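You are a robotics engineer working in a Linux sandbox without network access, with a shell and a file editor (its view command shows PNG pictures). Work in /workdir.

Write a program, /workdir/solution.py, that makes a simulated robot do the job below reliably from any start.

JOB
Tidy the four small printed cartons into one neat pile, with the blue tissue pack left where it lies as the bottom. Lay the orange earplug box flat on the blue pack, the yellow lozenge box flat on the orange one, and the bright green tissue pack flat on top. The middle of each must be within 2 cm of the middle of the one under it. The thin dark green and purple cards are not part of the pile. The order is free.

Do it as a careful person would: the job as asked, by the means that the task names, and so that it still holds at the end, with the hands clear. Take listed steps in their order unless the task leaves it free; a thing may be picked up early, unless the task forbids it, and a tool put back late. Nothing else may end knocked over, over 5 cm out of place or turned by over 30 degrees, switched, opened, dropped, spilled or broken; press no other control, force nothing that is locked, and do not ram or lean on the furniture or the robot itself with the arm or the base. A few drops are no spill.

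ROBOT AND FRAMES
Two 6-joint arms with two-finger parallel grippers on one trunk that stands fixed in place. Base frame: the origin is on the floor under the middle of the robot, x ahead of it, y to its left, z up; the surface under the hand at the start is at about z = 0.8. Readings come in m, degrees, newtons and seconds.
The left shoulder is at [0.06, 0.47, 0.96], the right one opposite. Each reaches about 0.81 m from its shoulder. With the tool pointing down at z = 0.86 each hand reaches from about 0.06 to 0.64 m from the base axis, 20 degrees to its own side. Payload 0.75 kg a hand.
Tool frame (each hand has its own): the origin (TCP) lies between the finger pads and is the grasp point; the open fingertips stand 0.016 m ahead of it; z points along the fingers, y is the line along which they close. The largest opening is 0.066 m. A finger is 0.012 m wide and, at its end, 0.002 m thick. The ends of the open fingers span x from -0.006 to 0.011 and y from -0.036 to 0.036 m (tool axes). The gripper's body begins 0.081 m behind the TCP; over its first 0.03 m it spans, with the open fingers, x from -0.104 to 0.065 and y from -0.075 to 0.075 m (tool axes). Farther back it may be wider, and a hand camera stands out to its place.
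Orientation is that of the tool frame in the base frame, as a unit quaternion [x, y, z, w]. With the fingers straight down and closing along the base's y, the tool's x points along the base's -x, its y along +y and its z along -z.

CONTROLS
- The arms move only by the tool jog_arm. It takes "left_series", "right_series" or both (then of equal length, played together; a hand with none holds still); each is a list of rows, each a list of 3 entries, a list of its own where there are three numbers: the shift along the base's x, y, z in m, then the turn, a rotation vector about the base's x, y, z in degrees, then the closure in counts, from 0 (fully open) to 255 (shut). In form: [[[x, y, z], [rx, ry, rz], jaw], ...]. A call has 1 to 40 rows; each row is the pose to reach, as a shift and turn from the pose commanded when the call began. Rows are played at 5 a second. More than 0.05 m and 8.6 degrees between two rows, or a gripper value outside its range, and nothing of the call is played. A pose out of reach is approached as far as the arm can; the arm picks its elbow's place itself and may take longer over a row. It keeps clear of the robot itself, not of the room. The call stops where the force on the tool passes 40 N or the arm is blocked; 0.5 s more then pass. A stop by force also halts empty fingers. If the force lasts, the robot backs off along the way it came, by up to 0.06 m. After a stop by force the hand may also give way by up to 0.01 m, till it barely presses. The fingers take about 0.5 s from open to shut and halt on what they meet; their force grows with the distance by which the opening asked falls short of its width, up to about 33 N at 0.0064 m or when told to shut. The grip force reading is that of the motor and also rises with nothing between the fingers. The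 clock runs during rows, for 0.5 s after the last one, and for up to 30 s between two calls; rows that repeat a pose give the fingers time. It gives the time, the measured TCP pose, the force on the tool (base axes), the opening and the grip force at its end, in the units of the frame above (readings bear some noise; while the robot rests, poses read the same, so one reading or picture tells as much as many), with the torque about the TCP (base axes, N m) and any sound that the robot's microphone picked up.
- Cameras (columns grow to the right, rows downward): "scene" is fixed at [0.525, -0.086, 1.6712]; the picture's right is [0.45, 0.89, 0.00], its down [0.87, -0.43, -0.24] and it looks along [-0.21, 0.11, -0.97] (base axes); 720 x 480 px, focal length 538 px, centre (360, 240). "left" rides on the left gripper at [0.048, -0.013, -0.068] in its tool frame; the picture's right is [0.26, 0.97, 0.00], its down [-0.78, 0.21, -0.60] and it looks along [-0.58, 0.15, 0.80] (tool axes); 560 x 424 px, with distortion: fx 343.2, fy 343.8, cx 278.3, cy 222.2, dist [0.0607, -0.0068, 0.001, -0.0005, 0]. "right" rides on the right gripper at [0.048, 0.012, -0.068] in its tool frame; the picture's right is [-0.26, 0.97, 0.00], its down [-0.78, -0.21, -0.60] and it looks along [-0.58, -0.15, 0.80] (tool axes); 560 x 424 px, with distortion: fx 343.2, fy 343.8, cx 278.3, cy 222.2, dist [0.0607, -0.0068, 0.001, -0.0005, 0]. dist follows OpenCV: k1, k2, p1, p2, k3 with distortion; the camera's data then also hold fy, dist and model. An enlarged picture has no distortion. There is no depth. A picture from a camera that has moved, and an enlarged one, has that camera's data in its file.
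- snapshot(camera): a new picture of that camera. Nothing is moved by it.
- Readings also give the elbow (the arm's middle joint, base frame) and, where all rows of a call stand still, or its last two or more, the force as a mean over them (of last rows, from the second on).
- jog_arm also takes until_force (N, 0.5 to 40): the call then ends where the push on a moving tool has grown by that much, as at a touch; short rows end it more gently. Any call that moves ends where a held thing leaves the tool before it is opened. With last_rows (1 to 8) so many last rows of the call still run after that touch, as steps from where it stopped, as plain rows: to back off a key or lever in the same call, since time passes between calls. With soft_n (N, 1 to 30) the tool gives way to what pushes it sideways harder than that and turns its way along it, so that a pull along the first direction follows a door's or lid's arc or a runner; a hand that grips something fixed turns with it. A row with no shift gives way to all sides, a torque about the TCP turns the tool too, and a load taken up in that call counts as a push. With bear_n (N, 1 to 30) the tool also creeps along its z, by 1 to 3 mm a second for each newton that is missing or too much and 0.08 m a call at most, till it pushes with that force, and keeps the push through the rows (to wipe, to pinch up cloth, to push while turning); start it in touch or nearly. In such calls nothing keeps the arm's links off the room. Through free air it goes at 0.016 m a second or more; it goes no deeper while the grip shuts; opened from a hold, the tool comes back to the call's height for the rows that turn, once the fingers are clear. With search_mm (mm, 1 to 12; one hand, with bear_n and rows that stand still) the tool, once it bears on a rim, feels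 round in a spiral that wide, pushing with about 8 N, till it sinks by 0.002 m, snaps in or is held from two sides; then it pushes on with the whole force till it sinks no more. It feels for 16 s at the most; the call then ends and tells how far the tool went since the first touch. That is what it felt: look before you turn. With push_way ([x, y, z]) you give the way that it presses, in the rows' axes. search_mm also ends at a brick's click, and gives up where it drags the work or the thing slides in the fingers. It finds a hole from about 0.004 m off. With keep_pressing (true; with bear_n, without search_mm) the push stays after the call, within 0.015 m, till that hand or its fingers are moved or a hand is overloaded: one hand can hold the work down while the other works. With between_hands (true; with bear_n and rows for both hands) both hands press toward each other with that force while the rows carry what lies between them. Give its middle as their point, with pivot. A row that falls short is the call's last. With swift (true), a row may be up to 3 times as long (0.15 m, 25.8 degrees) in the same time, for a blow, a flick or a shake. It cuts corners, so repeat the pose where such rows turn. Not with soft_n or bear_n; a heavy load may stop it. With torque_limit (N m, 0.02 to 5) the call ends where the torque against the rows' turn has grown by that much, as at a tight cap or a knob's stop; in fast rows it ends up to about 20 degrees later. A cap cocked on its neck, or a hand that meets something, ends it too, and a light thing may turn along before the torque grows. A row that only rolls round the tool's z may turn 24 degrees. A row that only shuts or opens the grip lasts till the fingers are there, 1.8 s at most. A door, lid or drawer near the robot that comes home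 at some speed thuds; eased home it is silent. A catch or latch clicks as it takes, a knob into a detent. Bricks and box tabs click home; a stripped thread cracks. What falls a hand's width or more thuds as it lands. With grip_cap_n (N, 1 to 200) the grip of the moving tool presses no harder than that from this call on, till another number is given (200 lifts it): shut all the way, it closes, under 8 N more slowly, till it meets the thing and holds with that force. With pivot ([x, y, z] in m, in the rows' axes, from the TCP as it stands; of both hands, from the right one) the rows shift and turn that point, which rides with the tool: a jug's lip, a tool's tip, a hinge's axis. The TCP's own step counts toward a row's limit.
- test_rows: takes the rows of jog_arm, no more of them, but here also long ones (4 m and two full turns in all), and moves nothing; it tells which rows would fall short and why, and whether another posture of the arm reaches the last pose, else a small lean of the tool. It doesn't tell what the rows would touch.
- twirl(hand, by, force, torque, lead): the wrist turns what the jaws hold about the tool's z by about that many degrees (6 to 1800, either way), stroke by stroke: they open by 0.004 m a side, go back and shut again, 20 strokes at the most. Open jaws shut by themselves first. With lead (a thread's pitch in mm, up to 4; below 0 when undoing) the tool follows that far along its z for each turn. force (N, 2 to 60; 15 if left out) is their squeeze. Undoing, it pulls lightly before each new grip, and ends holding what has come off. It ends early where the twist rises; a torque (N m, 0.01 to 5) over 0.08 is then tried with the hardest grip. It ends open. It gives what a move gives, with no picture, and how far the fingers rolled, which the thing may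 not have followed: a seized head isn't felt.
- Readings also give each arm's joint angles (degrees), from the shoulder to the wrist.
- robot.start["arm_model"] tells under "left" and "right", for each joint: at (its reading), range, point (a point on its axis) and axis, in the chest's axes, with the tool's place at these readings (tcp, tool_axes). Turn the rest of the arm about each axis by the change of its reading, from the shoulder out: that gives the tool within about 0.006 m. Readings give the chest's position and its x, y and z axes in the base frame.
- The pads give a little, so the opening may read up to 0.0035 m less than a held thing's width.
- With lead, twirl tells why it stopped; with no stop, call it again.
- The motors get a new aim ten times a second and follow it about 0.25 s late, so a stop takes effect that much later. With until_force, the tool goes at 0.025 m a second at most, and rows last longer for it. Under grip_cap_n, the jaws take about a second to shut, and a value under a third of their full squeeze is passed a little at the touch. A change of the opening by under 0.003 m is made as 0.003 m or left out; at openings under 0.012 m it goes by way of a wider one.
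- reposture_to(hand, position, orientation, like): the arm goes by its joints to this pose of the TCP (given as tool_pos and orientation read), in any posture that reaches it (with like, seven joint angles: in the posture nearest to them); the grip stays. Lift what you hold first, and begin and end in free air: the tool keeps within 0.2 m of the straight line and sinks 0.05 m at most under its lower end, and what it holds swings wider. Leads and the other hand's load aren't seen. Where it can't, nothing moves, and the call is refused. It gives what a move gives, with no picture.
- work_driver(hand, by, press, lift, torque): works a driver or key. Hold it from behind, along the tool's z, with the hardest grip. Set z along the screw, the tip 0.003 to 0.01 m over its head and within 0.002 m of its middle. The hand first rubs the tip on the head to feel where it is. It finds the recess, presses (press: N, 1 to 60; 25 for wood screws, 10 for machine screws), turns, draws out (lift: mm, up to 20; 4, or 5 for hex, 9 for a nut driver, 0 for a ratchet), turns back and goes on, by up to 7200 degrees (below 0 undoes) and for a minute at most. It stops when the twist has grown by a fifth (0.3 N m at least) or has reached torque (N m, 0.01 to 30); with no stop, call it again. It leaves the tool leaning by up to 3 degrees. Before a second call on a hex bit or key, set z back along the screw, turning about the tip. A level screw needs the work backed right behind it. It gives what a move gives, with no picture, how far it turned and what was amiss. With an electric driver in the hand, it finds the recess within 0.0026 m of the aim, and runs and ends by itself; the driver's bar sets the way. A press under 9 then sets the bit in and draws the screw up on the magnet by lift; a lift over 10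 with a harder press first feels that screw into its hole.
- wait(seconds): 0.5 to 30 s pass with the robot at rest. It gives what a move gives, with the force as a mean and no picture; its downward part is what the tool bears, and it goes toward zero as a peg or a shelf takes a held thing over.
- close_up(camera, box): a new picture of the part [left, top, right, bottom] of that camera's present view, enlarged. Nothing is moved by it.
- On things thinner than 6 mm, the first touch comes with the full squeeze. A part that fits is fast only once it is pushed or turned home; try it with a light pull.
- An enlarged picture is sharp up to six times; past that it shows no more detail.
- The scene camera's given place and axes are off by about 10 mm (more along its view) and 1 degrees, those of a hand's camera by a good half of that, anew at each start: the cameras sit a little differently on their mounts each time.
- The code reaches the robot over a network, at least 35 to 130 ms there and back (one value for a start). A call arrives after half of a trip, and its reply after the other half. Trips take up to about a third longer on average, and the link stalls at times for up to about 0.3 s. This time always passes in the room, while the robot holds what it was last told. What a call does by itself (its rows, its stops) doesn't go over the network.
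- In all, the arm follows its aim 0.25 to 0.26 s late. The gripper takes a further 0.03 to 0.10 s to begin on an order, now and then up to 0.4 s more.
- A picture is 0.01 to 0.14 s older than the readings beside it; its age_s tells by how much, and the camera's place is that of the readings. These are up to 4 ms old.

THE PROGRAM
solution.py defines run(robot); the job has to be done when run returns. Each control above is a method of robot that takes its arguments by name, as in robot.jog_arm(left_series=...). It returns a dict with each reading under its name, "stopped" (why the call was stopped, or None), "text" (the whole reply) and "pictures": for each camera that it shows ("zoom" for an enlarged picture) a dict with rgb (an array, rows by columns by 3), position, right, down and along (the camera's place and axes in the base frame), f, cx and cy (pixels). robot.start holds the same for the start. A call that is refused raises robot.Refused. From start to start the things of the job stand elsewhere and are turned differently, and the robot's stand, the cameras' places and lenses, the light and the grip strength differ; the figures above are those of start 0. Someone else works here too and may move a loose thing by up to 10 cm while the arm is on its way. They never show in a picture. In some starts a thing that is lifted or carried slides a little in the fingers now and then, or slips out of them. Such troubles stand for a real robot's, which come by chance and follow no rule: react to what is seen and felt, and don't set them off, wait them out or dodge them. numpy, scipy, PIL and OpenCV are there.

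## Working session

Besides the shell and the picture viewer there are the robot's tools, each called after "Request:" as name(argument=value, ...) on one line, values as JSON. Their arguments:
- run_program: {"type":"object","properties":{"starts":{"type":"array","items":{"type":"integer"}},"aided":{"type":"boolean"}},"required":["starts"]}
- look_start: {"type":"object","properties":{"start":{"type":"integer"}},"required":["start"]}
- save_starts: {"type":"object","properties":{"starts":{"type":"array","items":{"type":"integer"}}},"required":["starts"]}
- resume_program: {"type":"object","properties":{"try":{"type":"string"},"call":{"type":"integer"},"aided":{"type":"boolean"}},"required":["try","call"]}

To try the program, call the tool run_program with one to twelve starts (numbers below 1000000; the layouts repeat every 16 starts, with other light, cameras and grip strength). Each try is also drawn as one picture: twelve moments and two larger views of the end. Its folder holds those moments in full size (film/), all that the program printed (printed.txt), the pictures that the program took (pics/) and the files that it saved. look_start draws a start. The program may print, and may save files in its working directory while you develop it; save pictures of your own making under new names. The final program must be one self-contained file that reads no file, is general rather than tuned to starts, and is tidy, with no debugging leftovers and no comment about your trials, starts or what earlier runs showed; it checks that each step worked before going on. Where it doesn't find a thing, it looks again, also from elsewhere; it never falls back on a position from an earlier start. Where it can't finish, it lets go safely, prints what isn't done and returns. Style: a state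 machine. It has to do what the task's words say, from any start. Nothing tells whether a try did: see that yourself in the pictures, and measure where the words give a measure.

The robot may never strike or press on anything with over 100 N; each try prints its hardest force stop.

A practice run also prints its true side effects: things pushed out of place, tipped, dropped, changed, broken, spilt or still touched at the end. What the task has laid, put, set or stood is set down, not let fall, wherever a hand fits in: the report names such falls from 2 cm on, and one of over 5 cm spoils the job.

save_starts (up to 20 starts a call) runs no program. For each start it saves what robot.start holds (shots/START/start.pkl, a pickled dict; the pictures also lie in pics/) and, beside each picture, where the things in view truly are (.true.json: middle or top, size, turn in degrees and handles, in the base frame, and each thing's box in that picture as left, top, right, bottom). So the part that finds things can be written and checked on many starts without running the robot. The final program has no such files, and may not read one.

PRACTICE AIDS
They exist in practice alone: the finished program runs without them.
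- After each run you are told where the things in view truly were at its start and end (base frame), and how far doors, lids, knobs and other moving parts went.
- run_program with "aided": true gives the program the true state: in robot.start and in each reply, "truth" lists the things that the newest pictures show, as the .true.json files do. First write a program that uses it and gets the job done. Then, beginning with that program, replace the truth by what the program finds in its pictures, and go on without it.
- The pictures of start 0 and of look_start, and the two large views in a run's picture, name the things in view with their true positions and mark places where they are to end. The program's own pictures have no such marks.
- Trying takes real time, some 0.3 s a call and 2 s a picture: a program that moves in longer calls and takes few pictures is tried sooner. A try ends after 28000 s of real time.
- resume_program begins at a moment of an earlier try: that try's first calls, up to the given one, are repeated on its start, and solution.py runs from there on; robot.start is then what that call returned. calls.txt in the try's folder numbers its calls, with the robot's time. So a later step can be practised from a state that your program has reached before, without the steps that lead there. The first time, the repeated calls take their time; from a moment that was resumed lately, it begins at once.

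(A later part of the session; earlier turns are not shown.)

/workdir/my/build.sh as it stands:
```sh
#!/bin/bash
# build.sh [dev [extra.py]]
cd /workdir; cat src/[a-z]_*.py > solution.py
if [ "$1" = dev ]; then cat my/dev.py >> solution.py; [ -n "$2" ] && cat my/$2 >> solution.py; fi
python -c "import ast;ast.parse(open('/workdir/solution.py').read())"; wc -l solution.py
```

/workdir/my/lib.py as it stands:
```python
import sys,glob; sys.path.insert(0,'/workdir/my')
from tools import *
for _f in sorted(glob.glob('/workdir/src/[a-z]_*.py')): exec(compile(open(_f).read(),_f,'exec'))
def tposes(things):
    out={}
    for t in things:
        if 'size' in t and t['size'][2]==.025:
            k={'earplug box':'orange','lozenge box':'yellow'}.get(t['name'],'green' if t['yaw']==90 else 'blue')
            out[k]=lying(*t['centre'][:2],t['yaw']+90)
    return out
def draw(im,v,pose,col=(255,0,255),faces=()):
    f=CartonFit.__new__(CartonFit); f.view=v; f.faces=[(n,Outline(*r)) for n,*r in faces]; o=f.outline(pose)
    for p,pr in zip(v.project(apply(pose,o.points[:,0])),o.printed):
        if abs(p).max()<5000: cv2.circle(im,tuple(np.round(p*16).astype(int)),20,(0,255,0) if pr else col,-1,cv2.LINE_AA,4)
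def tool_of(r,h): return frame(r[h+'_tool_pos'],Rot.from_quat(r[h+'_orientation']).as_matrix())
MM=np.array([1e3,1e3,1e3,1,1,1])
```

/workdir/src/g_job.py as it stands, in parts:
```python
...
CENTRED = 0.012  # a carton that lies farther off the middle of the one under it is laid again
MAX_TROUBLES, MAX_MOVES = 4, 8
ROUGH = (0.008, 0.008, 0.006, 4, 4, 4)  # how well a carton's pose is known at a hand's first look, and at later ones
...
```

View /workdir/runs/010_start0/film.png

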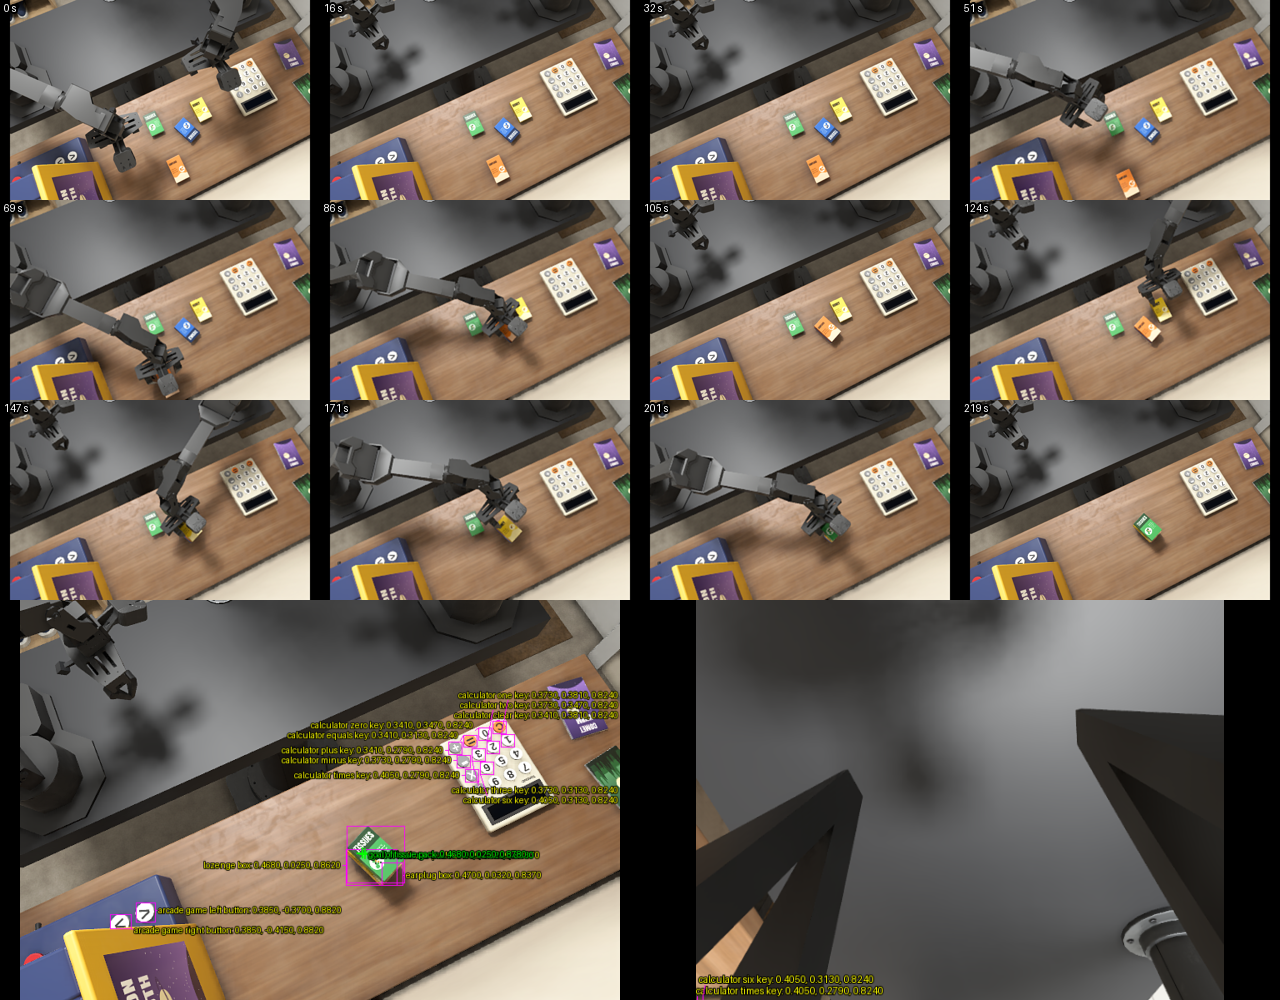

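```bash
cd /workdir/my; python an.py 010_start0 0 200 near,survey,state,look
```

```text
  9 survey  b(0.486 0.048 0.813 h20 t0.0) o(0.596 -0.050 0.813 h179 t0.0) y(0.440 0.132 0.813 h179 t0.0) g(0.406 -0.056 0.813 h-1 t0.0)
 10 align   near d [0.9 0.1 -1.0 0.2 -0.0 -0.0] sup 0.86 seen 1.00 prn 0.00 fill 0.69 cov 1.00
 15 align   look l ms 0.70 (0.449 0.133 0.900 h-1 t10.3)
 15 align   near d [-15.5 -19.7 -10.2 -1.3 -0.4 -0.7] sup 0.77 seen 0.93 prn 0.19 fill 0.14 cov 1.00
 15 align   corr [-0.016 -0.017  0.   ] None
 20 survey  b(0.469 0.031 0.813 h20 t0.0) o(0.580 -0.067 0.813 h-1 t0.0) y(0.424 0.115 0.813 h179 t0.0) g(0.390 -0.073 0.813 h-1 t0.0)
 21 plan    near d [-0.2 0.5 0.7 0.0 0.0 -0.2] sup 0.95 seen 1.00 prn 0.00 fill 0.67 cov 1.00
 22 plan    near d [0.9 -0.5 0.2 0.1 -0.0 0.1] sup 0.89 seen 0.86 prn 0.00 fill 0.71 cov 1.00
 22 plan    corr [-0.016 -0.017  0.   ] ('orange', 'blue', 'right', 'p35', 'c0.3')
 26 sight_  look r ms 0.81 (0.440 0.020 0.874 h-160 t34.8)
 26 sight_  near d [6.0 -11.7 -9.2 -0.8 1.9 -0.3] sup 0.82 seen 0.73 prn 0.49 fill 0.38 cov 1.00
 28 sight_  look r ms 0.82 (0.456 0.012 0.863 h-160 t32.9)
 28 sight_  near d [-0.2 1.0 0.9 -0.2 -0.0 0.0] sup 0.81 seen 0.62 prn 0.51 fill 0.47 cov 1.00
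 30 approa  look r ms 0.86 (0.551 -0.066 0.877 h180 t35.2)
 30 approa  near d [-3.0 -5.3 -1.0 0.2 0.8 0.4] sup 0.33 seen 0.70 prn 0.00 fill -0.75 cov 0.43
 30 approa  near d [43.1 -16.4 -10.2 -0.8 2.3 -0.1] sup 0.74 seen 0.89 prn 0.44 fill 0.68 cov 1.00
 37 survey  b(0.469 0.031 0.813 h20 t0.0) o(0.607 -0.122 0.813 h-1 t0.0) y(0.424 0.115 0.813 h179 t0.0) g(0.390 -0.073 0.813 h179 t0.0)
 38 plan    near d [0.2 0.3 -0.2 -0.0 -0.1 0.2] sup 0.93 seen 1.00 prn 0.00 fill 0.64 cov 1.00
 39 plan    near d [0.9 -0.4 0.1 0.1 -0.0 0.1] sup 0.88 seen 0.91 prn 0.00 fill 0.70 cov 1.00
 39 plan    corr [-0.016 -0.017  0.   ] ('orange', 'blue', 'right', 'p30', 'c0.2')
 43 sight_  look r ms 0.86 (0.445 0.022 0.877 h-159 t29.7)
 43 sight_  near d [3.6 -10.0 -8.4 -0.6 2.2 0.4] sup 0.86 seen 0.48 prn 0.51 fill 0.46 cov 1.00
 45 sight_  look r ms 0.86 (0.457 0.016 0.864 h-160 t28.1)
 45 sight_  near d [0.0 0.7 0.4 0.2 0.0 0.1] sup 0.87 seen 0.46 prn 0.51 fill 0.50 cov 1.00
 47 approa  look r ms 0.86 (0.581 -0.121 0.878 h179 t29.5)
 47 approa  near d [0.9 -4.4 -8.2 0.3 3.0 0.7] sup 0.75 seen 0.70 prn 0.58 fill 0.55 cov 1.00
 49 approa  look r ms 0.86 (0.587 -0.126 0.856 h179 t27.0)
 49 approa  near d [1.4 0.3 0.2 -0.0 -0.0 -0.0] sup 0.74 seen 0.75 prn 0.53 fill 0.64 cov 1.00
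 51 approa  look r ms 0.86 (0.600 -0.125 0.839 h180 t27.3)
 51 approa  near d [0.9 -0.1 0.6 0.2 -0.1 -0.0] sup 0.71 seen 0.75 prn 0.57 fill 0.69 cov 0.99
 55 grasp   look r ms 0.86 (0.614 -0.125 0.840 h179 t27.4)
 55 grasp   near d [-0.4 -0.5 -0.3 0.1 -0.2 0.0] sup 0.54 seen 0.62 prn 0.45 fill 0.35 cov 1.00
 58 carry   look r ms 0.86 (0.474 0.022 0.863 h-159 t27.9)
 58 carry   near d [0.0 0.1 -0.0 -0.1 0.1 -0.1] sup 0.52 seen 0.62 prn 0.43 fill 0.31 cov 1.00
 60 set_do  look r ms 0.86 (0.474 0.022 0.851 h-159 t27.6)
 60 set_do  near d [-0.0 -0.1 -0.0 0.3 -0.1 -0.0] sup 0.54 seen 0.62 prn 0.45 fill 0.36 cov 1.00
 72 releas  look r ms 0.86 (0.454 0.013 0.890 h-159 t27.2)
 72 releas  near d [-3.0 -0.5 0.2 -0.0 1.0 0.4] sup 0.71 seen 0.70 prn 0.54 fill 0.53 cov 1.00
 78 survey  near d [1.9 0.8 0.0 -0.0 -0.0 0.2] sup 0.64 seen 0.29 prn 0.00 fill -1.00 cov 1.00
 78 survey  near d [3.3 0.8 -0.0 0.0 -0.0 0.3] sup 0.56 seen 0.21 prn 0.00 fill -1.00 cov 1.00
 78 survey  b(0.469 0.031 0.813 h20 t0.0) o(0.468 0.030 0.838 h21 t0.0) y(0.424 0.115 0.813 h179 t0.0) g(0.390 -0.073 0.813 h179 t0.0)
 79 plan    near d [0.8 0.1 -1.1 0.2 -0.0 -0.0] sup 0.86 seen 1.00 prn 0.00 fill 0.69 cov 1.00
 80 plan    near d [0.7 -0.3 0.5 0.0 -0.0 -0.4] sup 0.91 seen 0.75 prn 0.00 fill 0.62 cov 1.00
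 80 plan    corr [-0.016 -0.017  0.   ] ('yellow', 'orange', 'left', 'p35', 'c0.3')
 84 sight_  look l ms 0.78 (0.441 0.018 0.898 h-160 t35.0)
 84 sight_  near d [0.7 -6.4 0.2 0.0 -2.7 -1.3] sup 0.70 seen 0.66 prn 0.51 fill 0.49 cov 1.00
 90 sight_  look l ms 0.79 (0.446 0.014 0.893 h-160 t37.7)
 90 sight_  near d [-0.3 -0.5 0.2 -0.1 -0.0 -0.2] sup 0.69 seen 0.70 prn 0.50 fill 0.52 cov 1.00
 95 approa  look l ms 0.79 (0.394 0.116 0.873 h179 t34.9)
 95 approa  near d [-2.5 -11.8 -0.2 -0.2 -2.0 -2.0] sup 0.84 seen 0.66 prn 0.61 fill 0.67 cov 1.00
 98 approa  look l ms 0.79 (0.393 0.105 0.858 h177 t36.8)
 98 approa  near d [-1.1 -0.7 -0.5 -0.1 -0.0 -0.0] sup 0.84 seen 0.75 prn 0.58 fill 0.65 cov 1.00
103 approa  look l ms 0.79 (0.403 0.102 0.844 h177 t37.1)
103 approa  near d [-0.6 0.5 -0.3 -0.2 0.3 -0.1] sup 0.79 seen 0.77 prn 0.51 fill 0.50 cov 1.00
107 grasp   look l ms 0.79 (0.419 0.104 0.845 h178 t37.0)
107 grasp   near d [2.7 0.8 1.4 -0.0 -0.1 0.1] sup 0.69 seen 0.48 prn 0.39 fill 0.52 cov 1.00
110 carry   look l ms 0.79 (0.469 0.023 0.896 h-160 t37.6)
110 carry   near d [-0.0 0.1 0.1 0.3 -0.0 -0.1] sup 0.53 seen 0.48 prn 0.35 fill 0.45 cov 1.00
113 set_do  look l ms 0.79 (0.468 0.022 0.887 h-160 t37.5)
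113 set_do  near d [-0.0 -0.0 -0.0 0.0 -0.0 -0.0] sup 0.53 seen 0.48 prn 0.35 fill 0.46 cov 1.00
124 releas  look l ms 0.82 (0.441 0.013 0.927 h-160 t37.4)
124 releas  near d [2.5 -0.4 1.5 0.4 0.0 0.4] sup 0.79 seen 0.66 prn 0.58 fill 0.70 cov 1.00
129 survey  near d [0.0 0.0 0.0 -0.0 0.0 0.0] sup 0.00 seen 0.00 prn 0.00 fill 0.95 cov 0.96
129 survey  near d [-0.3 0.9 0.1 0.0 0.0 -0.0] sup 0.94 seen 0.18 prn 0.00 fill 0.34 cov 0.97
130 survey  near d [0.0 0.0 0.0 0.0 0.0 0.0] sup 0.00 seen 0.00 prn 0.00 fill -1.00 cov 1.00
130 survey  near d [-0.4 1.1 0.1 0.0 -0.0 0.2] sup 0.56 seen 0.04 prn 0.00 fill -1.00 cov 1.00
130 survey  b(0.469 0.031 0.813 h20 t0.0) o(0.469 0.028 0.838 h20 t0.0) y(0.469 0.028 0.863 h20 t0.0) g(0.390 -0.073 0.813 h179 t0.0)
131 plan    near d [1.2 0.5 -1.0 0.0 -0.1 -0.0] sup 0.80 seen 1.00 prn 0.00 fill 0.46 cov 1.00
132 plan    near d [0.9 -0.3 0.8 0.0 -0.0 -0.2] sup 0.87 seen 1.00 prn 0.00 fill 0.69 cov 1.00
132 plan    corr [-0.016 -0.017  0.   ] ('green', 'yellow', 'right', 'p30', 'c0.2')
136 sight_  look r ms 0.86 (0.445 0.022 0.927 h-159 t30.0)
136 sight_  near d [3.8 -8.8 -9.0 -0.4 2.7 0.5] sup 0.80 seen 0.70 prn 0.54 fill 0.73 cov 1.00
138 sight_  look r ms 0.86 (0.457 0.014 0.915 h-160 t27.6)
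138 sight_  near d [-0.2 0.8 1.0 -0.0 -0.0 0.2] sup 0.79 seen 0.68 prn 0.56 fill 0.74 cov 1.00
142 approa  look r ms 0.86 (0.366 -0.071 0.876 h179 t29.8)
142 approa  near d [5.4 -12.4 -7.1 -0.7 2.4 -0.3] sup 0.85 seen 0.75 prn 0.57 fill -0.11 cov 1.00
146 approa  look r ms 0.86 (0.377 -0.083 0.859 h179 t27.7)
146 approa  near d [0.9 0.6 0.0 0.0 -0.2 -0.1] sup 0.83 seen 0.75 prn 0.54 fill -0.12 cov 1.00
148 approa  look r ms 0.86 (0.386 -0.084 0.841 h179 t28.1)
148 approa  near d [1.2 0.1 0.5 0.0 -0.2 -0.0] sup 0.81 seen 0.75 prn 0.48 fill -0.20 cov 1.00
152 grasp   look r ms 0.86 (0.398 -0.086 0.833 h179 t27.6)
152 grasp   near d [-2.2 -0.5 -1.5 0.0 -0.5 0.1] sup 0.69 seen 0.62 prn 0.37 fill -0.21 cov 1.00
155 carry   look r ms 0.86 (0.473 0.020 0.907 h-159 t26.2)
155 carry   near d [0.0 -0.3 0.4 0.3 0.1 0.2] sup 0.65 seen 0.64 prn 0.23 fill 0.34 cov 1.00
159 set_do  look r ms 0.86 (0.473 0.022 0.902 h-159 t27.2)
159 set_do  near d [-0.0 -0.0 0.0 -0.0 -0.0 -0.0] sup 0.64 seen 0.64 prn 0.22 fill 0.34 cov 1.00
172 releas  look r ms 0.87 (0.452 0.011 0.938 h-159 t26.7)
172 releas  near d [-7.0 -4.2 -0.1 -0.1 0.7 -0.4] sup 0.87 seen 0.70 prn 0.54 fill 0.53 cov 1.00
178 survey  near d [-0.8 -4.6 -0.4 0.0 0.0 -1.2] sup 0.85 seen 0.41 prn 0.00 fill 0.20 cov 1.00
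178 survey  near d [3.2 -2.3 -0.3 0.0 0.0 -0.8] sup 0.85 seen 0.41 prn 0.00 fill 0.26 cov 1.00
179 survey  near d [-0.7 -1.3 -0.1 -0.0 0.0 -1.2] sup 0.77 seen 0.38 prn 0.00 fill -0.31 cov 1.00
179 survey  near d [-0.7 -1.3 -0.1 -0.0 0.0 -1.2] sup 0.77 seen 0.38 prn 0.00 fill -0.31 cov 1.00
180 survey  near d [0.0 0.0 0.0 -0.0 -0.0 0.0] sup 0.00 seen 0.00 prn 0.00 fill -1.00 cov 1.00
180 survey  near d [0.0 0.0 0.0 -0.0 -0.0 -0.0] sup 0.00 seen 0.00 prn 0.00 fill -1.00 cov 1.00
180 survey  b(0.469 0.031 0.813 h20 t0.0) o(0.469 0.028 0.838 h20 t0.0) y(0.469 0.028 0.863 h20 t0.0) g(0.465 0.026 0.888 h20 t0.0)
180 plan    corr [-0.016 -0.017  0.   ] ('green', 'yellow', 'right', 'p30', 'c0.2')
```

```bash
cd /workdir; sed -i 's/^MAX_TROUBLES, MAX_MOVES = 4, 8/MAX_TROUBLES, MAX_MOVES = 6, 12/' src/g_job.py; my/build.sh dev
```

```text
1284 solution.py
```

Request:
run_program(starts=[1,2,3,4,5,7,8], aided=true)

```text
start 1: the program ran to its end; ended at 380 s after 304 calls; force stops 0; side effects: lozenge box doesn't lie flat; picture: runs/011_start1/film.png
truly, at the start (base frame, m): earplug box middle [0.406, -0.158, 0.812], turned 90.0 degrees; tissue pack middle [0.57, 0.061, 0.812], turned -58.0 degrees; lozenge box middle [0.436, 0.087, 0.812], turned 90.0 degrees; tissue pack middle [0.319, -0.005, 0.812], turned 90.0 degrees; calculator plus key middle [0.341, 0.279, 0.824], slid to -0.0 (shut 0.0, open 0.002); calculator minus key middle [0.373, 0.279, 0.824], slid to -0.0 (shut 0.0, open 0.002); calculator times key middle [0.405, 0.279, 0.824], slid to -0.0 (shut 0.0, open 0.002); calculator divide key middle [0.437, 0.279, 0.824], slid to -0.0 (shut 0.0, open 0.002); calculator equals key middle [0.341, 0.313, 0.824], slid to -0.0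 (shut 0.0, open 0.002); calculator three key middle [0.373, 0.313, 0.824], slid to -0.0 (shut 0.0, open 0.002); calculator six key middle [0.405, 0.313, 0.824], slid to -0.0 (shut 0.0, open 0.002); calculator nine key middle [0.437, 0.313, 0.824], slid to -0.0 (shut 0.0, open 0.002); calculator zero key middle [0.341, 0.347, 0.824], slid to -0.0 (shut 0.0, open 0.002); calculator two key middle [0.373, 0.347, 0.824], slid to -0.0 (shut 0.0, open 0.002); arcade game left button middle [0.385, -0.37, 0.882], slid to -0.0 (shut 0.0, open 0.003); calculator middle [0.42, 0.33, 0.811], turned -90.0 degrees
truly, at the end (base frame, m): earplug box middle [0.568, 0.061, 0.837], turned 118.0 degrees; tissue pack middle [0.569, 0.06, 0.812], turned -60.0 degrees; lozenge box middle [0.498, 0.045, 0.84], turned 106.0 degrees; tissue pack middle [0.32, -0.002, 0.812], turned 90.0 degrees; calculator divide key middle [0.437, 0.279, 0.824], slid to -0.0 (shut 0.0, open 0.002); calculator times key middle [0.405, 0.279, 0.824], slid to -0.0 (shut 0.0, open 0.002); calculator minus key middle [0.373, 0.279, 0.824], slid to -0.0 (shut 0.0, open 0.002); calculator plus key middle [0.341, 0.279, 0.824], slid to -0.0 (shut 0.0, open 0.002); calculator nine key middle [0.437, 0.313, 0.824], slid to -0.0 (shut 0.0, open 0.002); calculator six key middle [0.405, 0.313, 0.824], slid to -0.0 (shut 0.0, open 0.002); calculator three key middle [0.373, 0.313, 0.824], slid to -0.0 (shut 0.0, open 0.002); calculator equals key middle [0.341, 0.313, 0.824], slid to -0.0 (shut 0.0, open 0.002); calculator middle [0.42, 0.33, 0.811], turned -90.0 degrees; calculator eight key middle [0.437, 0.347, 0.824], slid to -0.0 (shut 0.0, open 0.002); calculator five key middle [0.405, 0.347, 0.824], slid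 to -0.0 (shut 0.0, open 0.002); calculator two key middle [0.373, 0.347, 0.824], slid to -0.0 (shut 0.0, open 0.002)
truly, parts that move: calculator plus key slides from 0 (shut) to 2 (open) mm: -0 at the start, -0 to -0 on the way, -0 at the end; calculator minus key slides from 0 (shut) to 2 (open) mm: -0 at the start, -0 to -0 on the way, -0 at the end; calculator times key slides from 0 (shut) to 2 (open) mm: -0 at the start, -0 to -0 on the way, -0 at the end; calculator divide key slides from 0 (shut) to 2 (open) mm: -0 at the start, -0 to -0 on the way, -0 at the end; calculator equals key slides from 0 (shut) to 2 (open) mm: -0 at the start, -0 to -0 on the way, -0 at the end; calculator three key slides from 0 (shut) to 2 (open) mm: -0 at the start, -0 to -0 on the way, -0 at the end; calculator six key slides from 0 (shut) to 2 (open) mm: -0 at the start, -0 to -0 on the way, -0 at the end; calculator nine key slides from 0 (shut) to 2 (open) mm: -0 at the start, -0 to -0 on the way, -0 at the end
The orange carton lies on the blue one, 2 mm from its place.
GRASP: the right arm was stopped: stopped in row 4 (right hand): the held thing left the tool; the commanded pose is now the measured one
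The yellow carton lies on the orange one, 2 mm from its place.
SET_DOWN: something is in the way of the green carton
APPROACH: the yellow carton isn't seen where it lay
APPROACH: the yellow carton isn't seen where it lay
APPROACH: the yellow carton isn't seen where it lay
APPROACH: the yellow carton isn't seen where it lay
Not done: the yellow carton isn't on the pile, the green carton isn't on the pile.

start 2: the program ran to its end; ended at 144 s after 93 calls; force stops 0; side effects: none; picture: runs/011_start2/film.png
truly, at the start (base frame, m): earplug box middle [0.346, -0.192, 0.812], turned 90.0 degrees; tissue pack middle [0.48, -0.014, 0.812], turned -1.0 degrees; lozenge box middle [0.34, 0.169, 0.812], turned 90.0 degrees; tissue pack middle [0.371, -0.109, 0.812], turned 90.0 degrees; arcade game left button middle [0.335, -0.37, 0.882], slid to -0.0 (shut 0.0, open 0.003); arcade game right button middle [0.335, -0.415, 0.882], slid to -0.0 (shut 0.0, open 0.003); arcade game middle [0.425, -0.47, 1.013], turned -90.0 degrees; calculator plus key middle [0.291, 0.279, 0.824], slid to -0.0 (shut 0.0, open 0.002); calculator minus key middle [0.323, 0.279, 0.824], slid to -0.0 (shut 0.0, open 0.002); calculator equals key middle [0.291, 0.313, 0.824], slid to -0.0 (shut 0.0, open 0.002); calculator three key middle [0.323, 0.313, 0.824], slid to -0.0 (shut 0.0, open 0.002); calculator zero key middle [0.291, 0.347, 0.824], slid to -0.0 (shut 0.0, open 0.002); calculator two key middle [0.323, 0.347, 0.824], slid to -0.0 (shut 0.0, open 0.002); calculator middle [0.37, 0.33, 0.811], turned -90.0 degrees; calculator five key middle [0.355, 0.347, 0.824], slid to -0.0 (shut 0.0, open 0.002); calculator clear key middle [0.291, 0.381, 0.824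], slid to -0.0 (shut 0.0, open 0.002)
truly, at the end (base frame, m): earplug box middle [0.346, -0.192, 0.812], turned 90.0 degrees; tissue pack middle [0.48, -0.014, 0.812], turned -1.0 degrees; lozenge box middle [0.372, 0.128, 0.812], turned 88.0 degrees; tissue pack middle [0.371, -0.109, 0.812], turned 90.0 degrees; calculator plus key middle [0.291, 0.279, 0.824], slid to -0.0 (shut 0.0, open 0.002); arcade game left button middle [0.335, -0.37, 0.882], slid to -0.0 (shut 0.0, open 0.003); calculator one key middle [0.323, 0.381, 0.824], slid to -0.0 (shut 0.0, open 0.002); arcade game right button middle [0.335, -0.415, 0.882], slid to -0.0 (shut 0.0, open 0.003); arcade game middle [0.425, -0.47, 1.013], turned -90.0 degrees; calculator times key middle [0.355, 0.279, 0.824], slid to -0.0 (shut 0.0, open 0.002); calculator six key middle [0.355, 0.313, 0.824], slid to -0.0 (shut 0.0, open 0.002); calculator five key middle [0.355, 0.347, 0.824], slid to -0.0 (shut 0.0, open 0.002); calculator four key middle [0.355, 0.381, 0.824], slid to -0.0 (shut 0.0, open 0.002); calculator divide key middle [0.387, 0.279, 0.824], slid to -0.0 (shut 0.0, open 0.002); calculator middle [0.37, 0.33, 0.811], turned -90.0 degrees; calculator nine key middle [0.387, 0.313, 0.824], slid to -0.0 (shut 0.0, open 0.002)
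truly, parts that move: arcade game left button slides from 0 (shut) to 3 (open) mm: -0 at the start, -0 to -0 on the way, -0 at the end; arcade game right button slides from 0 (shut) to 3 (open) mm: -0 at the start, -0 to -0 on the way, -0 at the end; calculator plus key slides from 0 (shut) to 2 (open) mm: -0 at the start, -0 to -0 on the way, -0 at the end; calculator minus key slides from 0 (shut) to 2 (open) mm: -0 at the start, -0 to -0 on the way, -0 at the end; calculator equals key slides from 0 (shut) to 2 (open) mm: -0 at the start, -0 to -0 on the way, -0 at the end; calculator three key slides from 0 (shut) to 2 (open) mm: -0 at the start, -0 to -0 on the way, -0 at the end; calculator zero key slides from 0 (shut) to 2 (open) mm: -0 at the start, -0 to -0 on the way, -0 at the end; calculator two key slides from 0 (shut) to 2 (open) mm: -0 at the start, -0 to -0 on the way, -0 at the end
SIGHT_BASE: the blue carton isn't seen where it lay
SIGHT_BASE: the blue carton isn't seen where it lay
SIGHT_BASE: the blue carton isn't seen where it lay
SIGHT_BASE: the blue carton isn't seen where it lay
SIGHT_BASE: the blue carton isn't seen where it lay
SIGHT_BASE: the blue carton isn't seen where it lay
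Not done: the orange carton isn't on the pile, the yellow carton isn't on the pile, the green carton isn't on the pile.

start 3: the program ran to its end; ended at 191 s after 152 calls; force stops 0; side effects: none; picture: runs/011_start3/film.png
truly, at the start (base frame, m): earplug box middle [0.471, -0.255, 0.812], turned 90.0 degrees; tissue pack middle [0.416, -0.005, 0.812], turned -165.0 degrees; lozenge box middle [0.316, 0.143, 0.812], turned 90.0 degrees; tissue pack middle [0.301, -0.09, 0.812], turned 90.0 degrees; calculator times key middle [0.355, 0.229, 0.824], slid to -0.0 (shut 0.0, open 0.002); calculator minus key middle [0.323, 0.229, 0.824], slid to -0.0 (shut 0.0, open 0.002); calculator divide key middle [0.387, 0.229, 0.824], slid to -0.0 (shut 0.0, open 0.002); calculator plus key middle [0.291, 0.229, 0.824], slid to -0.0 (shut 0.0, open 0.002); calculator six key middle [0.355, 0.263, 0.824], slid to -0.0 (shut 0.0, open 0.002); calculator three key middle [0.323, 0.263, 0.824], slid to -0.0 (shut 0.0, open 0.002); calculator nine key middle [0.387, 0.263, 0.824], slid to -0.0 (shut 0.0, open 0.002); calculator equals key middle [0.291, 0.263, 0.824], slid to -0.0 (shut 0.0, open 0.002); calculator middle [0.37, 0.28, 0.811], turned -90.0 degrees; calculator five key middle [0.355, 0.297, 0.824], slid to -0.0 (shut 0.0, open 0.002); calculator two key middle [0.323, 0.297, 0.824], slid to -0.0 (shut 0.0, open 0.002); calculator eight key middle [0.387, 0.297, 0.824], slid to -0.0 (shut 0.0, open 0.002)
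truly, at the end (base frame, m): earplug box middle [0.416, -0.006, 0.837], turned -166.0 degrees; tissue pack middle [0.417, -0.004, 0.812], turned -165.0 degrees; lozenge box middle [0.414, -0.005, 0.862], turned 14.0 degrees; tissue pack middle [0.414, -0.007, 0.887], turned 14.0 degrees; calculator equals key middle [0.291, 0.263, 0.824], slid to -0.0 (shut 0.0, open 0.002); calculator zero key middle [0.291, 0.297, 0.824], slid to -0.0 (shut 0.0, open 0.002); calculator plus key middle [0.291, 0.229, 0.824], slid to -0.0 (shut 0.0, open 0.002); calculator clear key middle [0.291, 0.331, 0.824], slid to -0.0 (shut 0.0, open 0.002); calculator three key middle [0.323, 0.263, 0.824], slid to -0.0 (shut 0.0, open 0.002); calculator two key middle [0.323, 0.297, 0.824], slid to -0.0 (shut 0.0, open 0.002); calculator minus key middle [0.323, 0.229, 0.824], slid to -0.0 (shut 0.0, open 0.002); calculator one key middle [0.323, 0.331, 0.824], slid to -0.0 (shut 0.0, open 0.002); calculator six key middle [0.355, 0.263, 0.824], slid to -0.0 (shut 0.0, open 0.002); calculator five key middle [0.355, 0.297, 0.824], slid to -0.0 (shut 0.0, open 0.002); calculator times key middle [0.355, 0.229, 0.824], slid to -0.0 (shut 0.0, open 0.002); calculator four key middle [0.355, 0.331, 0.824], slid to -0.0 (shut 0.0, open 0.002)
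truly, parts that move: calculator times key slides from 0 (shut) to 2 (open) mm: -0 at the start, -0 to -0 on the way, -0 at the end; calculator minus key slides from 0 (shut) to 2 (open) mm: -0 at the start, -0 to -0 on the way, -0 at the end; calculator divide key slides from 0 (shut) to 2 (open) mm: -0 at the start, -0 to -0 on the way, -0 at the end; calculator plus key slides from 0 (shut) to 2 (open) mm: -0 at the start, -0 to -0 on the way, -0 at the end; calculator six key slides from 0 (shut) to 2 (open) mm: -0 at the start, -0 to -0 on the way, -0 at the end; calculator three key slides from 0 (shut) to 2 (open) mm: -0 at the start, -0 to -0 on the way, -0 at the end; calculator nine key slides from 0 (shut) to 2 (open) mm: -0 at the start, -0 to -0 on the way, -0 at the end; calculator equals key slides from 0 (shut) to 2 (open) mm: -0 at the start, -0 to -0 on the way, -0 at the end
The orange carton lies on the blue one, 2 mm from its place.
The yellow carton lies on the orange one, 1 mm from its place.
The green carton lies on the yellow one, 2 mm from its place.
The pile is complete.

start 4: the program ran to its end; ended at 92 s after 64 calls; force stops 0; side effects: none; picture: runs/011_start4/film.png
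truly, at the start (base frame, m): earplug box middle [0.325, -0.035, 0.812], turned 90.0 degrees; tissue pack middle [0.562, 0.143, 0.812], turned 135.0 degrees; lozenge box middle [0.402, 0.204, 0.812], turned 90.0 degrees; tissue pack middle [0.399, 0.046, 0.812], turned 90.0 degrees; calculator divide key middle [0.387, 0.329, 0.824], slid to -0.0 (shut 0.0, open 0.002); calculator nine key middle [0.387, 0.363, 0.824], slid to -0.0 (shut 0.0, open 0.002); calculator eight key middle [0.387, 0.397, 0.824], slid to -0.0 (shut 0.0, open 0.002); calculator times key middle [0.355, 0.329, 0.824], slid to -0.0 (shut 0.0, open 0.002); calculator six key middle [0.355, 0.363, 0.824], slid to -0.0 (shut 0.0, open 0.002); calculator seven key middle [0.387, 0.431, 0.824], slid to -0.0 (shut 0.0, open 0.002); calculator middle [0.37, 0.38, 0.811], turned -90.0 degrees; calculator minus key middle [0.323, 0.329, 0.824], slid to -0.0 (shut 0.0, open 0.002); calculator three key middle [0.323, 0.363, 0.824], slid to -0.0 (shut 0.0, open 0.002); calculator plus key middle [0.291, 0.329, 0.824], slid to -0.0 (shut 0.0, open 0.002); calculator equals key middle [0.291, 0.363, 0.824], slid to -0.0 (shut 0.0, open 0.002); arcade game left button middle [0.335, -0.32, 0.882], slid to -0.0 (shut 0.0, open 0.003)
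truly, at the end (base frame, m): earplug box middle [0.558, 0.147, 0.837], turned 131.0 degrees; tissue pack middle [0.561, 0.145, 0.812], turned 134.0 degrees; lozenge box middle [0.402, 0.204, 0.812], turned 90.0 degrees; tissue pack middle [0.399, 0.046, 0.812], turned 90.0 degrees; calculator plus key middle [0.291, 0.329, 0.824], slid to -0.0 (shut 0.0, open 0.002); calculator equals key middle [0.291, 0.363, 0.824], slid to -0.0 (shut 0.0, open 0.002); calculator minus key middle [0.323, 0.329, 0.824], slid to -0.0 (shut 0.0, open 0.002); calculator three key middle [0.323, 0.363, 0.824], slid to -0.0 (shut 0.0, open 0.002); calculator times key middle [0.355, 0.329, 0.824], slid to -0.0 (shut 0.0, open 0.002); calculator six key middle [0.355, 0.363, 0.824], slid to -0.0 (shut 0.0, open 0.002); calculator middle [0.37, 0.38, 0.811], turned -90.0 degrees; calculator divide key middle [0.387, 0.329, 0.824], slid to -0.0 (shut 0.0, open 0.002); calculator nine key middle [0.387, 0.363, 0.824], slid to -0.0 (shut 0.0, open 0.002)
truly, parts that move: calculator divide key slides from 0 (shut) to 2 (open) mm: -0 at the start, -0 to -0 on the way, -0 at the end; calculator nine key slides from 0 (shut) to 2 (open) mm: -0 at the start, -0 to -0 on the way, -0 at the end; calculator eight key slides from 0 (shut) to 2 (open) mm: -0 at the start, -0 to -0 on the way, -0 at the end; calculator times key slides from 0 (shut) to 2 (open) mm: -0 at the start, -0 to -0 on the way, -0 at the end; calculator six key slides from 0 (shut) to 2 (open) mm: -0 at the start, -0 to -0 on the way, -0 at the end; calculator seven key slides from 0 (shut) to 2 (open) mm: -0 at the start, -0 to -0 on the way, -0 at the end; calculator minus key slides from 0 (shut) to 2 (open) mm: -0 at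 the start, -0 to -0 on the way, -0 at the end; calculator three key slides from 0 (shut) to 2 (open) mm: -0 at the start, -0 to -0 on the way, -0 at the end
The orange carton lies on the blue one, 6 mm from its place.
There is no good way to move the orange carton.
Not done: the orange carton isn't on the pile, the yellow carton isn't on the pile, the green carton isn't on the pile.

start 5: the program ran to its end; ended at 137 s after 96 calls; force stops 0; side effects: none; picture: runs/011_start5/film.png
truly, at the start (base frame, m): earplug box middle [0.522, -0.207, 0.812], turned 90.0 degrees; tissue pack middle [0.485, 0.058, 0.812], turned 8.0 degrees; lozenge box middle [0.62, 0.118, 0.812], turned 90.0 degrees; tissue pack middle [0.386, -0.112, 0.812], turned 90.0 degrees; arcade game left button middle [0.385, -0.318, 0.882], slid to -0.0 (shut 0.0, open 0.003); arcade game right button middle [0.385, -0.363, 0.882], slid to -0.0 (shut 0.0, open 0.003); calculator plus key middle [0.341, 0.329, 0.824], slid to -0.0 (shut 0.0, open 0.002); calculator minus key middle [0.373, 0.329, 0.824], slid to -0.0 (shut 0.0, open 0.002); calculator times key middle [0.405, 0.329, 0.824], slid to -0.0 (shut 0.0, open 0.002); arcade game middle [0.474, -0.419, 1.013], turned -90.0 degrees; calculator divide key middle [0.437, 0.329, 0.824], slid to -0.0 (shut 0.0, open 0.002); calculator equals key middle [0.341, 0.363, 0.824], slid to -0.0 (shut 0.0, open 0.002); calculator three key middle [0.373, 0.363, 0.824], slid to -0.0 (shut 0.0, open 0.002); arcade game start button middle [0.384, -0.438, 0.882], slid to -0.0 (shut 0.0, open 0.003); calculator six key middle [0.405, 0.363, 0.824], slid to -0.0 (shut 0.0, open 0.002); calculator nine key middle [0.437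, 0.363, 0.824], slid to -0.0 (shut 0.0, open 0.002)
truly, at the end (base frame, m): earplug box middle [0.483, 0.06, 0.837], turned -167.0 degrees; tissue pack middle [0.485, 0.057, 0.812], turned 6.0 degrees; lozenge box middle [0.62, 0.118, 0.812], turned 90.0 degrees; tissue pack middle [0.386, -0.112, 0.812], turned 90.0 degrees; calculator plus key middle [0.341, 0.329, 0.824], slid to -0.0 (shut 0.0, open 0.002); calculator equals key middle [0.341, 0.363, 0.824], slid to -0.0 (shut 0.0, open 0.002); calculator zero key middle [0.341, 0.397, 0.824], slid to -0.0 (shut 0.0, open 0.002); calculator minus key middle [0.373, 0.329, 0.824], slid to -0.0 (shut 0.0, open 0.002); calculator clear key middle [0.341, 0.431, 0.824], slid to -0.0 (shut 0.0, open 0.002); calculator three key middle [0.373, 0.363, 0.824], slid to -0.0 (shut 0.0, open 0.002); arcade game left button middle [0.385, -0.318, 0.882], slid to -0.0 (shut 0.0, open 0.003); calculator two key middle [0.373, 0.397, 0.824], slid to -0.0 (shut 0.0, open 0.002); arcade game right button middle [0.385, -0.363, 0.882], slid to -0.0 (shut 0.0, open 0.003); calculator one key middle [0.373, 0.431, 0.824], slid to -0.0 (shut 0.0, open 0.002); calculator times key middle [0.405, 0.329, 0.824], slid to -0.0 (shut 0.0, open 0.002); calculator six key middle [0.405, 0.363, 0.824], slid to -0.0 (shut 0.0, open 0.002)
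truly, parts that move: arcade game left button slides from 0 (shut) to 3 (open) mm: -0 at the start, -0 to -0 on the way, -0 at the end; arcade game right button slides from 0 (shut) to 3 (open) mm: -0 at the start, -0 to -0 on the way, -0 at the end; calculator plus key slides from 0 (shut) to 2 (open) mm: -0 at the start, -0 to -0 on the way, -0 at the end; calculator minus key slides from 0 (shut) to 2 (open) mm: -0 at the start, -0 to -0 on the way, -0 at the end; calculator times key slides from 0 (shut) to 2 (open) mm: -0 at the start, -0 to -0 on the way, -0 at the end; calculator divide key slides from 0 (shut) to 2 (open) mm: -0 at the start, -0 to -0 on the way, -0 at the end; calculator equals key slides from 0 (shut) to 2 (open) mm: -0 at the start, -0 to -0 on the way, -0 at the end; calculator three key slides from 0 (shut) to 2 (open) mm: -0 at the start, -0 to -0 on the way, -0 at the end
APPROACH: the orange carton isn't seen where it lay
The orange carton lies on the blue one, 2 mm from its place.
There is no good way to move the orange carton.
Not done: the orange carton isn't on the pile, the yellow carton isn't on the pile, the green carton isn't on the pile.

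start 7: the program ran to its end; ended at 195 s after 163 calls; force stops 0; side effects: none; picture: runs/011_start7/film.png
truly, at the start (base frame, m): earplug box middle [0.452, -0.181, 0.812], turned 90.0 degrees; tissue pack middle [0.431, 0.043, 0.812], turned 92.0 degrees; lozenge box middle [0.58, 0.094, 0.812], turned 90.0 degrees; tissue pack middle [0.413, -0.061, 0.812], turned 90.0 degrees; calculator divide key middle [0.387, 0.279, 0.824], slid to -0.0 (shut 0.0, open 0.002); calculator times key middle [0.355, 0.279, 0.824], slid to -0.0 (shut 0.0, open 0.002); calculator minus key middle [0.323, 0.279, 0.824], slid to -0.0 (shut 0.0, open 0.002); calculator plus key middle [0.291, 0.279, 0.824], slid to -0.0 (shut 0.0, open 0.002); calculator nine key middle [0.387, 0.313, 0.824], slid to -0.0 (shut 0.0, open 0.002); calculator six key middle [0.355, 0.313, 0.824], slid to -0.0 (shut 0.0, open 0.002); calculator three key middle [0.323, 0.313, 0.824], slid to -0.0 (shut 0.0, open 0.002); calculator equals key middle [0.291, 0.313, 0.824], slid to -0.0 (shut 0.0, open 0.002); calculator middle [0.37, 0.33, 0.811], turned -90.0 degrees; calculator eight key middle [0.387, 0.347, 0.824], slid to -0.0 (shut 0.0, open 0.002); calculator five key middle [0.355, 0.347, 0.824], slid to -0.0 (shut 0.0, open 0.002); calculator two key middle [0.323, 0.347, 0.824], slid to -0.0 (shut 0.0, open 0.002)
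truly, at the end (base frame, m): earplug box middle [0.432, 0.041, 0.837], turned 92.0 degrees; tissue pack middle [0.431, 0.043, 0.812], turned 92.0 degrees; lozenge box middle [0.434, 0.04, 0.862], turned 92.0 degrees; tissue pack middle [0.436, 0.041, 0.887], turned 93.0 degrees; calculator plus key middle [0.291, 0.279, 0.824], slid to -0.0 (shut 0.0, open 0.002); calculator equals key middle [0.291, 0.313, 0.824], slid to -0.0 (shut 0.0, open 0.002); calculator zero key middle [0.291, 0.347, 0.824], slid to -0.0 (shut 0.0, open 0.002); calculator minus key middle [0.323, 0.279, 0.824], slid to -0.0 (shut 0.0, open 0.002); calculator three key middle [0.323, 0.313, 0.824], slid to -0.0 (shut 0.0, open 0.002); calculator two key middle [0.323, 0.347, 0.824], slid to -0.0 (shut 0.0, open 0.002); arcade game left button middle [0.335, -0.37, 0.882], slid to -0.0 (shut 0.0, open 0.003); arcade game right button middle [0.335, -0.415, 0.882], slid to -0.0 (shut 0.0, open 0.003); calculator times key middle [0.355, 0.279, 0.824], slid to -0.0 (shut 0.0, open 0.002); calculator six key middle [0.355, 0.313, 0.824], slid to -0.0 (shut 0.0, open 0.002); calculator five key middle [0.355, 0.347, 0.824], slid to -0.0 (shut 0.0, open 0.002); calculator middle [0.37, 0.33, 0.811], turned -90.0 degrees
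truly, parts that move: calculator divide key slides from 0 (shut) to 2 (open) mm: -0 at the start, -0 to -0 on the way, -0 at the end; calculator times key slides from 0 (shut) to 2 (open) mm: -0 at the start, -0 to -0 on the way, -0 at the end; calculator minus key slides from 0 (shut) to 2 (open) mm: -0 at the start, -0 to -0 on the way, -0 at the end; calculator plus key slides from 0 (shut) to 2 (open) mm: -0 at the start, -0 to -0 on the way, -0 at the end; calculator nine key slides from 0 (shut) to 2 (open) mm: -0 at the start, -0 to -0 on the way, -0 at the end; calculator six key slides from 0 (shut) to 2 (open) mm: -0 at the start, -0 to -0 on the way, -0 at the end; calculator three key slides from 0 (shut) to 2 (open) mm: -0 at the start, -0 to -0 on the way, -0 at the end; calculator equals key slides from 0 (shut) to 2 (open) mm: -0 at the start, -0 to -0 on the way, -0 at the end
The orange carton lies on the blue one, 3 mm from its place.
The yellow carton lies on the orange one, 5 mm from its place.
The green carton lies on the yellow one, 3 mm from its place.
The pile is complete.

start 8: the program ran to its end; ended at 160 s after 119 calls; force stops 0; side effects: none; picture: runs/011_start8/film.png
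truly, at the start (base frame, m): earplug box middle [0.57, -0.197, 0.812], turned 90.0 degrees; tissue pack middle [0.446, -0.094, 0.812], turned -25.0 degrees; lozenge box middle [0.488, 0.079, 0.812], turned 90.0 degrees; tissue pack middle [0.324, -0.111, 0.812], turned 90.0 degrees; arcade game left button middle [0.385, -0.37, 0.882], slid to -0.0 (shut 0.0, open 0.003); calculator plus key middle [0.341, 0.279, 0.824], slid to -0.0 (shut 0.0, open 0.002); calculator minus key middle [0.373, 0.279, 0.824], slid to -0.0 (shut 0.0, open 0.002); calculator times key middle [0.405, 0.279, 0.824], slid to -0.0 (shut 0.0, open 0.002); calculator divide key middle [0.437, 0.279, 0.824], slid to -0.0 (shut 0.0, open 0.002); arcade game right button middle [0.385, -0.415, 0.882], slid to -0.0 (shut 0.0, open 0.003); calculator equals key middle [0.341, 0.313, 0.824], slid to -0.0 (shut 0.0, open 0.002); calculator three key middle [0.373, 0.313, 0.824], slid to -0.0 (shut 0.0, open 0.002); calculator six key middle [0.405, 0.313, 0.824], slid to -0.0 (shut 0.0, open 0.002); calculator nine key middle [0.437, 0.313, 0.824], slid to -0.0 (shut 0.0, open 0.002); calculator zero key middle [0.341, 0.347, 0.824], slid to -0.0 (shut 0.0, open 0.002); calculator middle [0.42, 0.33, 0.811], turned -90.0 degrees
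truly, at the end (base frame, m): earplug box middle [0.446, -0.09, 0.837], turned 155.0 degrees; tissue pack middle [0.447, -0.093, 0.812], turned -25.0 degrees; lozenge box middle [0.488, 0.079, 0.812], turned 90.0 degrees; tissue pack middle [0.324, -0.111, 0.812], turned 90.0 degrees; arcade game left button middle [0.385, -0.37, 0.882], slid to -0.0 (shut 0.0, open 0.003); arcade game right button middle [0.385, -0.415, 0.882], slid to -0.0 (shut 0.0, open 0.003); calculator plus key middle [0.341, 0.279, 0.824], slid to -0.0 (shut 0.0, open 0.002); calculator equals key middle [0.341, 0.313, 0.824], slid to -0.0 (shut 0.0, open 0.002); arcade game start button middle [0.385, -0.49, 0.882], slid to -0.0 (shut 0.0, open 0.003); calculator zero key middle [0.341, 0.347, 0.824], slid to -0.0 (shut 0.0, open 0.002); arcade game middle [0.475, -0.47, 1.013], turned -90.0 degrees; calculator clear key middle [0.341, 0.381, 0.824], slid to -0.0 (shut 0.0, open 0.002); calculator minus key middle [0.373, 0.279, 0.824], slid to -0.0 (shut 0.0, open 0.002); calculator times key middle [0.405, 0.279, 0.824], slid to -0.0 (shut 0.0, open 0.002); calculator divide key middle [0.437, 0.279, 0.824], slid to -0.0 (shut 0.0, open 0.002); calculator three key middle [0.373, 0.313, 0.824], slid to -0.0 (shut 0.0, open 0.002)
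truly, parts that move: arcade game left button slides from 0 (shut) to 3 (open) mm: -0 at the start, -0 to -0 on the way, -0 at the end; calculator plus key slides from 0 (shut) to 2 (open) mm: -0 at the start, -0 to -0 on the way, -0 at the end; calculator minus key slides from 0 (shut) to 2 (open) mm: -0 at the start, -0 to -0 on the way, -0 at the end; calculator times key slides from 0 (shut) to 2 (open) mm: -0 at the start, -0 to -0 on the way, -0 at the end; calculator divide key slides from 0 (shut) to 2 (open) mm: -0 at the start, -0 to -0 on the way, -0 at the end; arcade game right button slides from 0 (shut) to 3 (open) mm: -0 at the start, -0 to -0 on the way, -0 at the end; calculator equals key slides from 0 (shut) to 2 (open) mm: -0 at the start, -0 to -0 on the way, -0 at the end; calculator three key slides from 0 (shut) to 2 (open) mm: -0 at the start, -0 to -0 on the way, -0 at the end
The orange carton lies on the blue one, 5 mm from its place.
APPROACH: row 1 steps farther than a row can; nothing moved
PARK: row 1 steps farther than a row can; nothing moved
PARK: row 1 steps farther than a row can; nothing moved
APPROACH: row 1 steps farther than a row can; nothing moved
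PARK: row 1 steps farther than a row can; nothing moved
APPROACH: row 1 steps farther than a row can; nothing moved
Not done: the yellow carton isn't on the pile, the green carton isn't on the pile.
```

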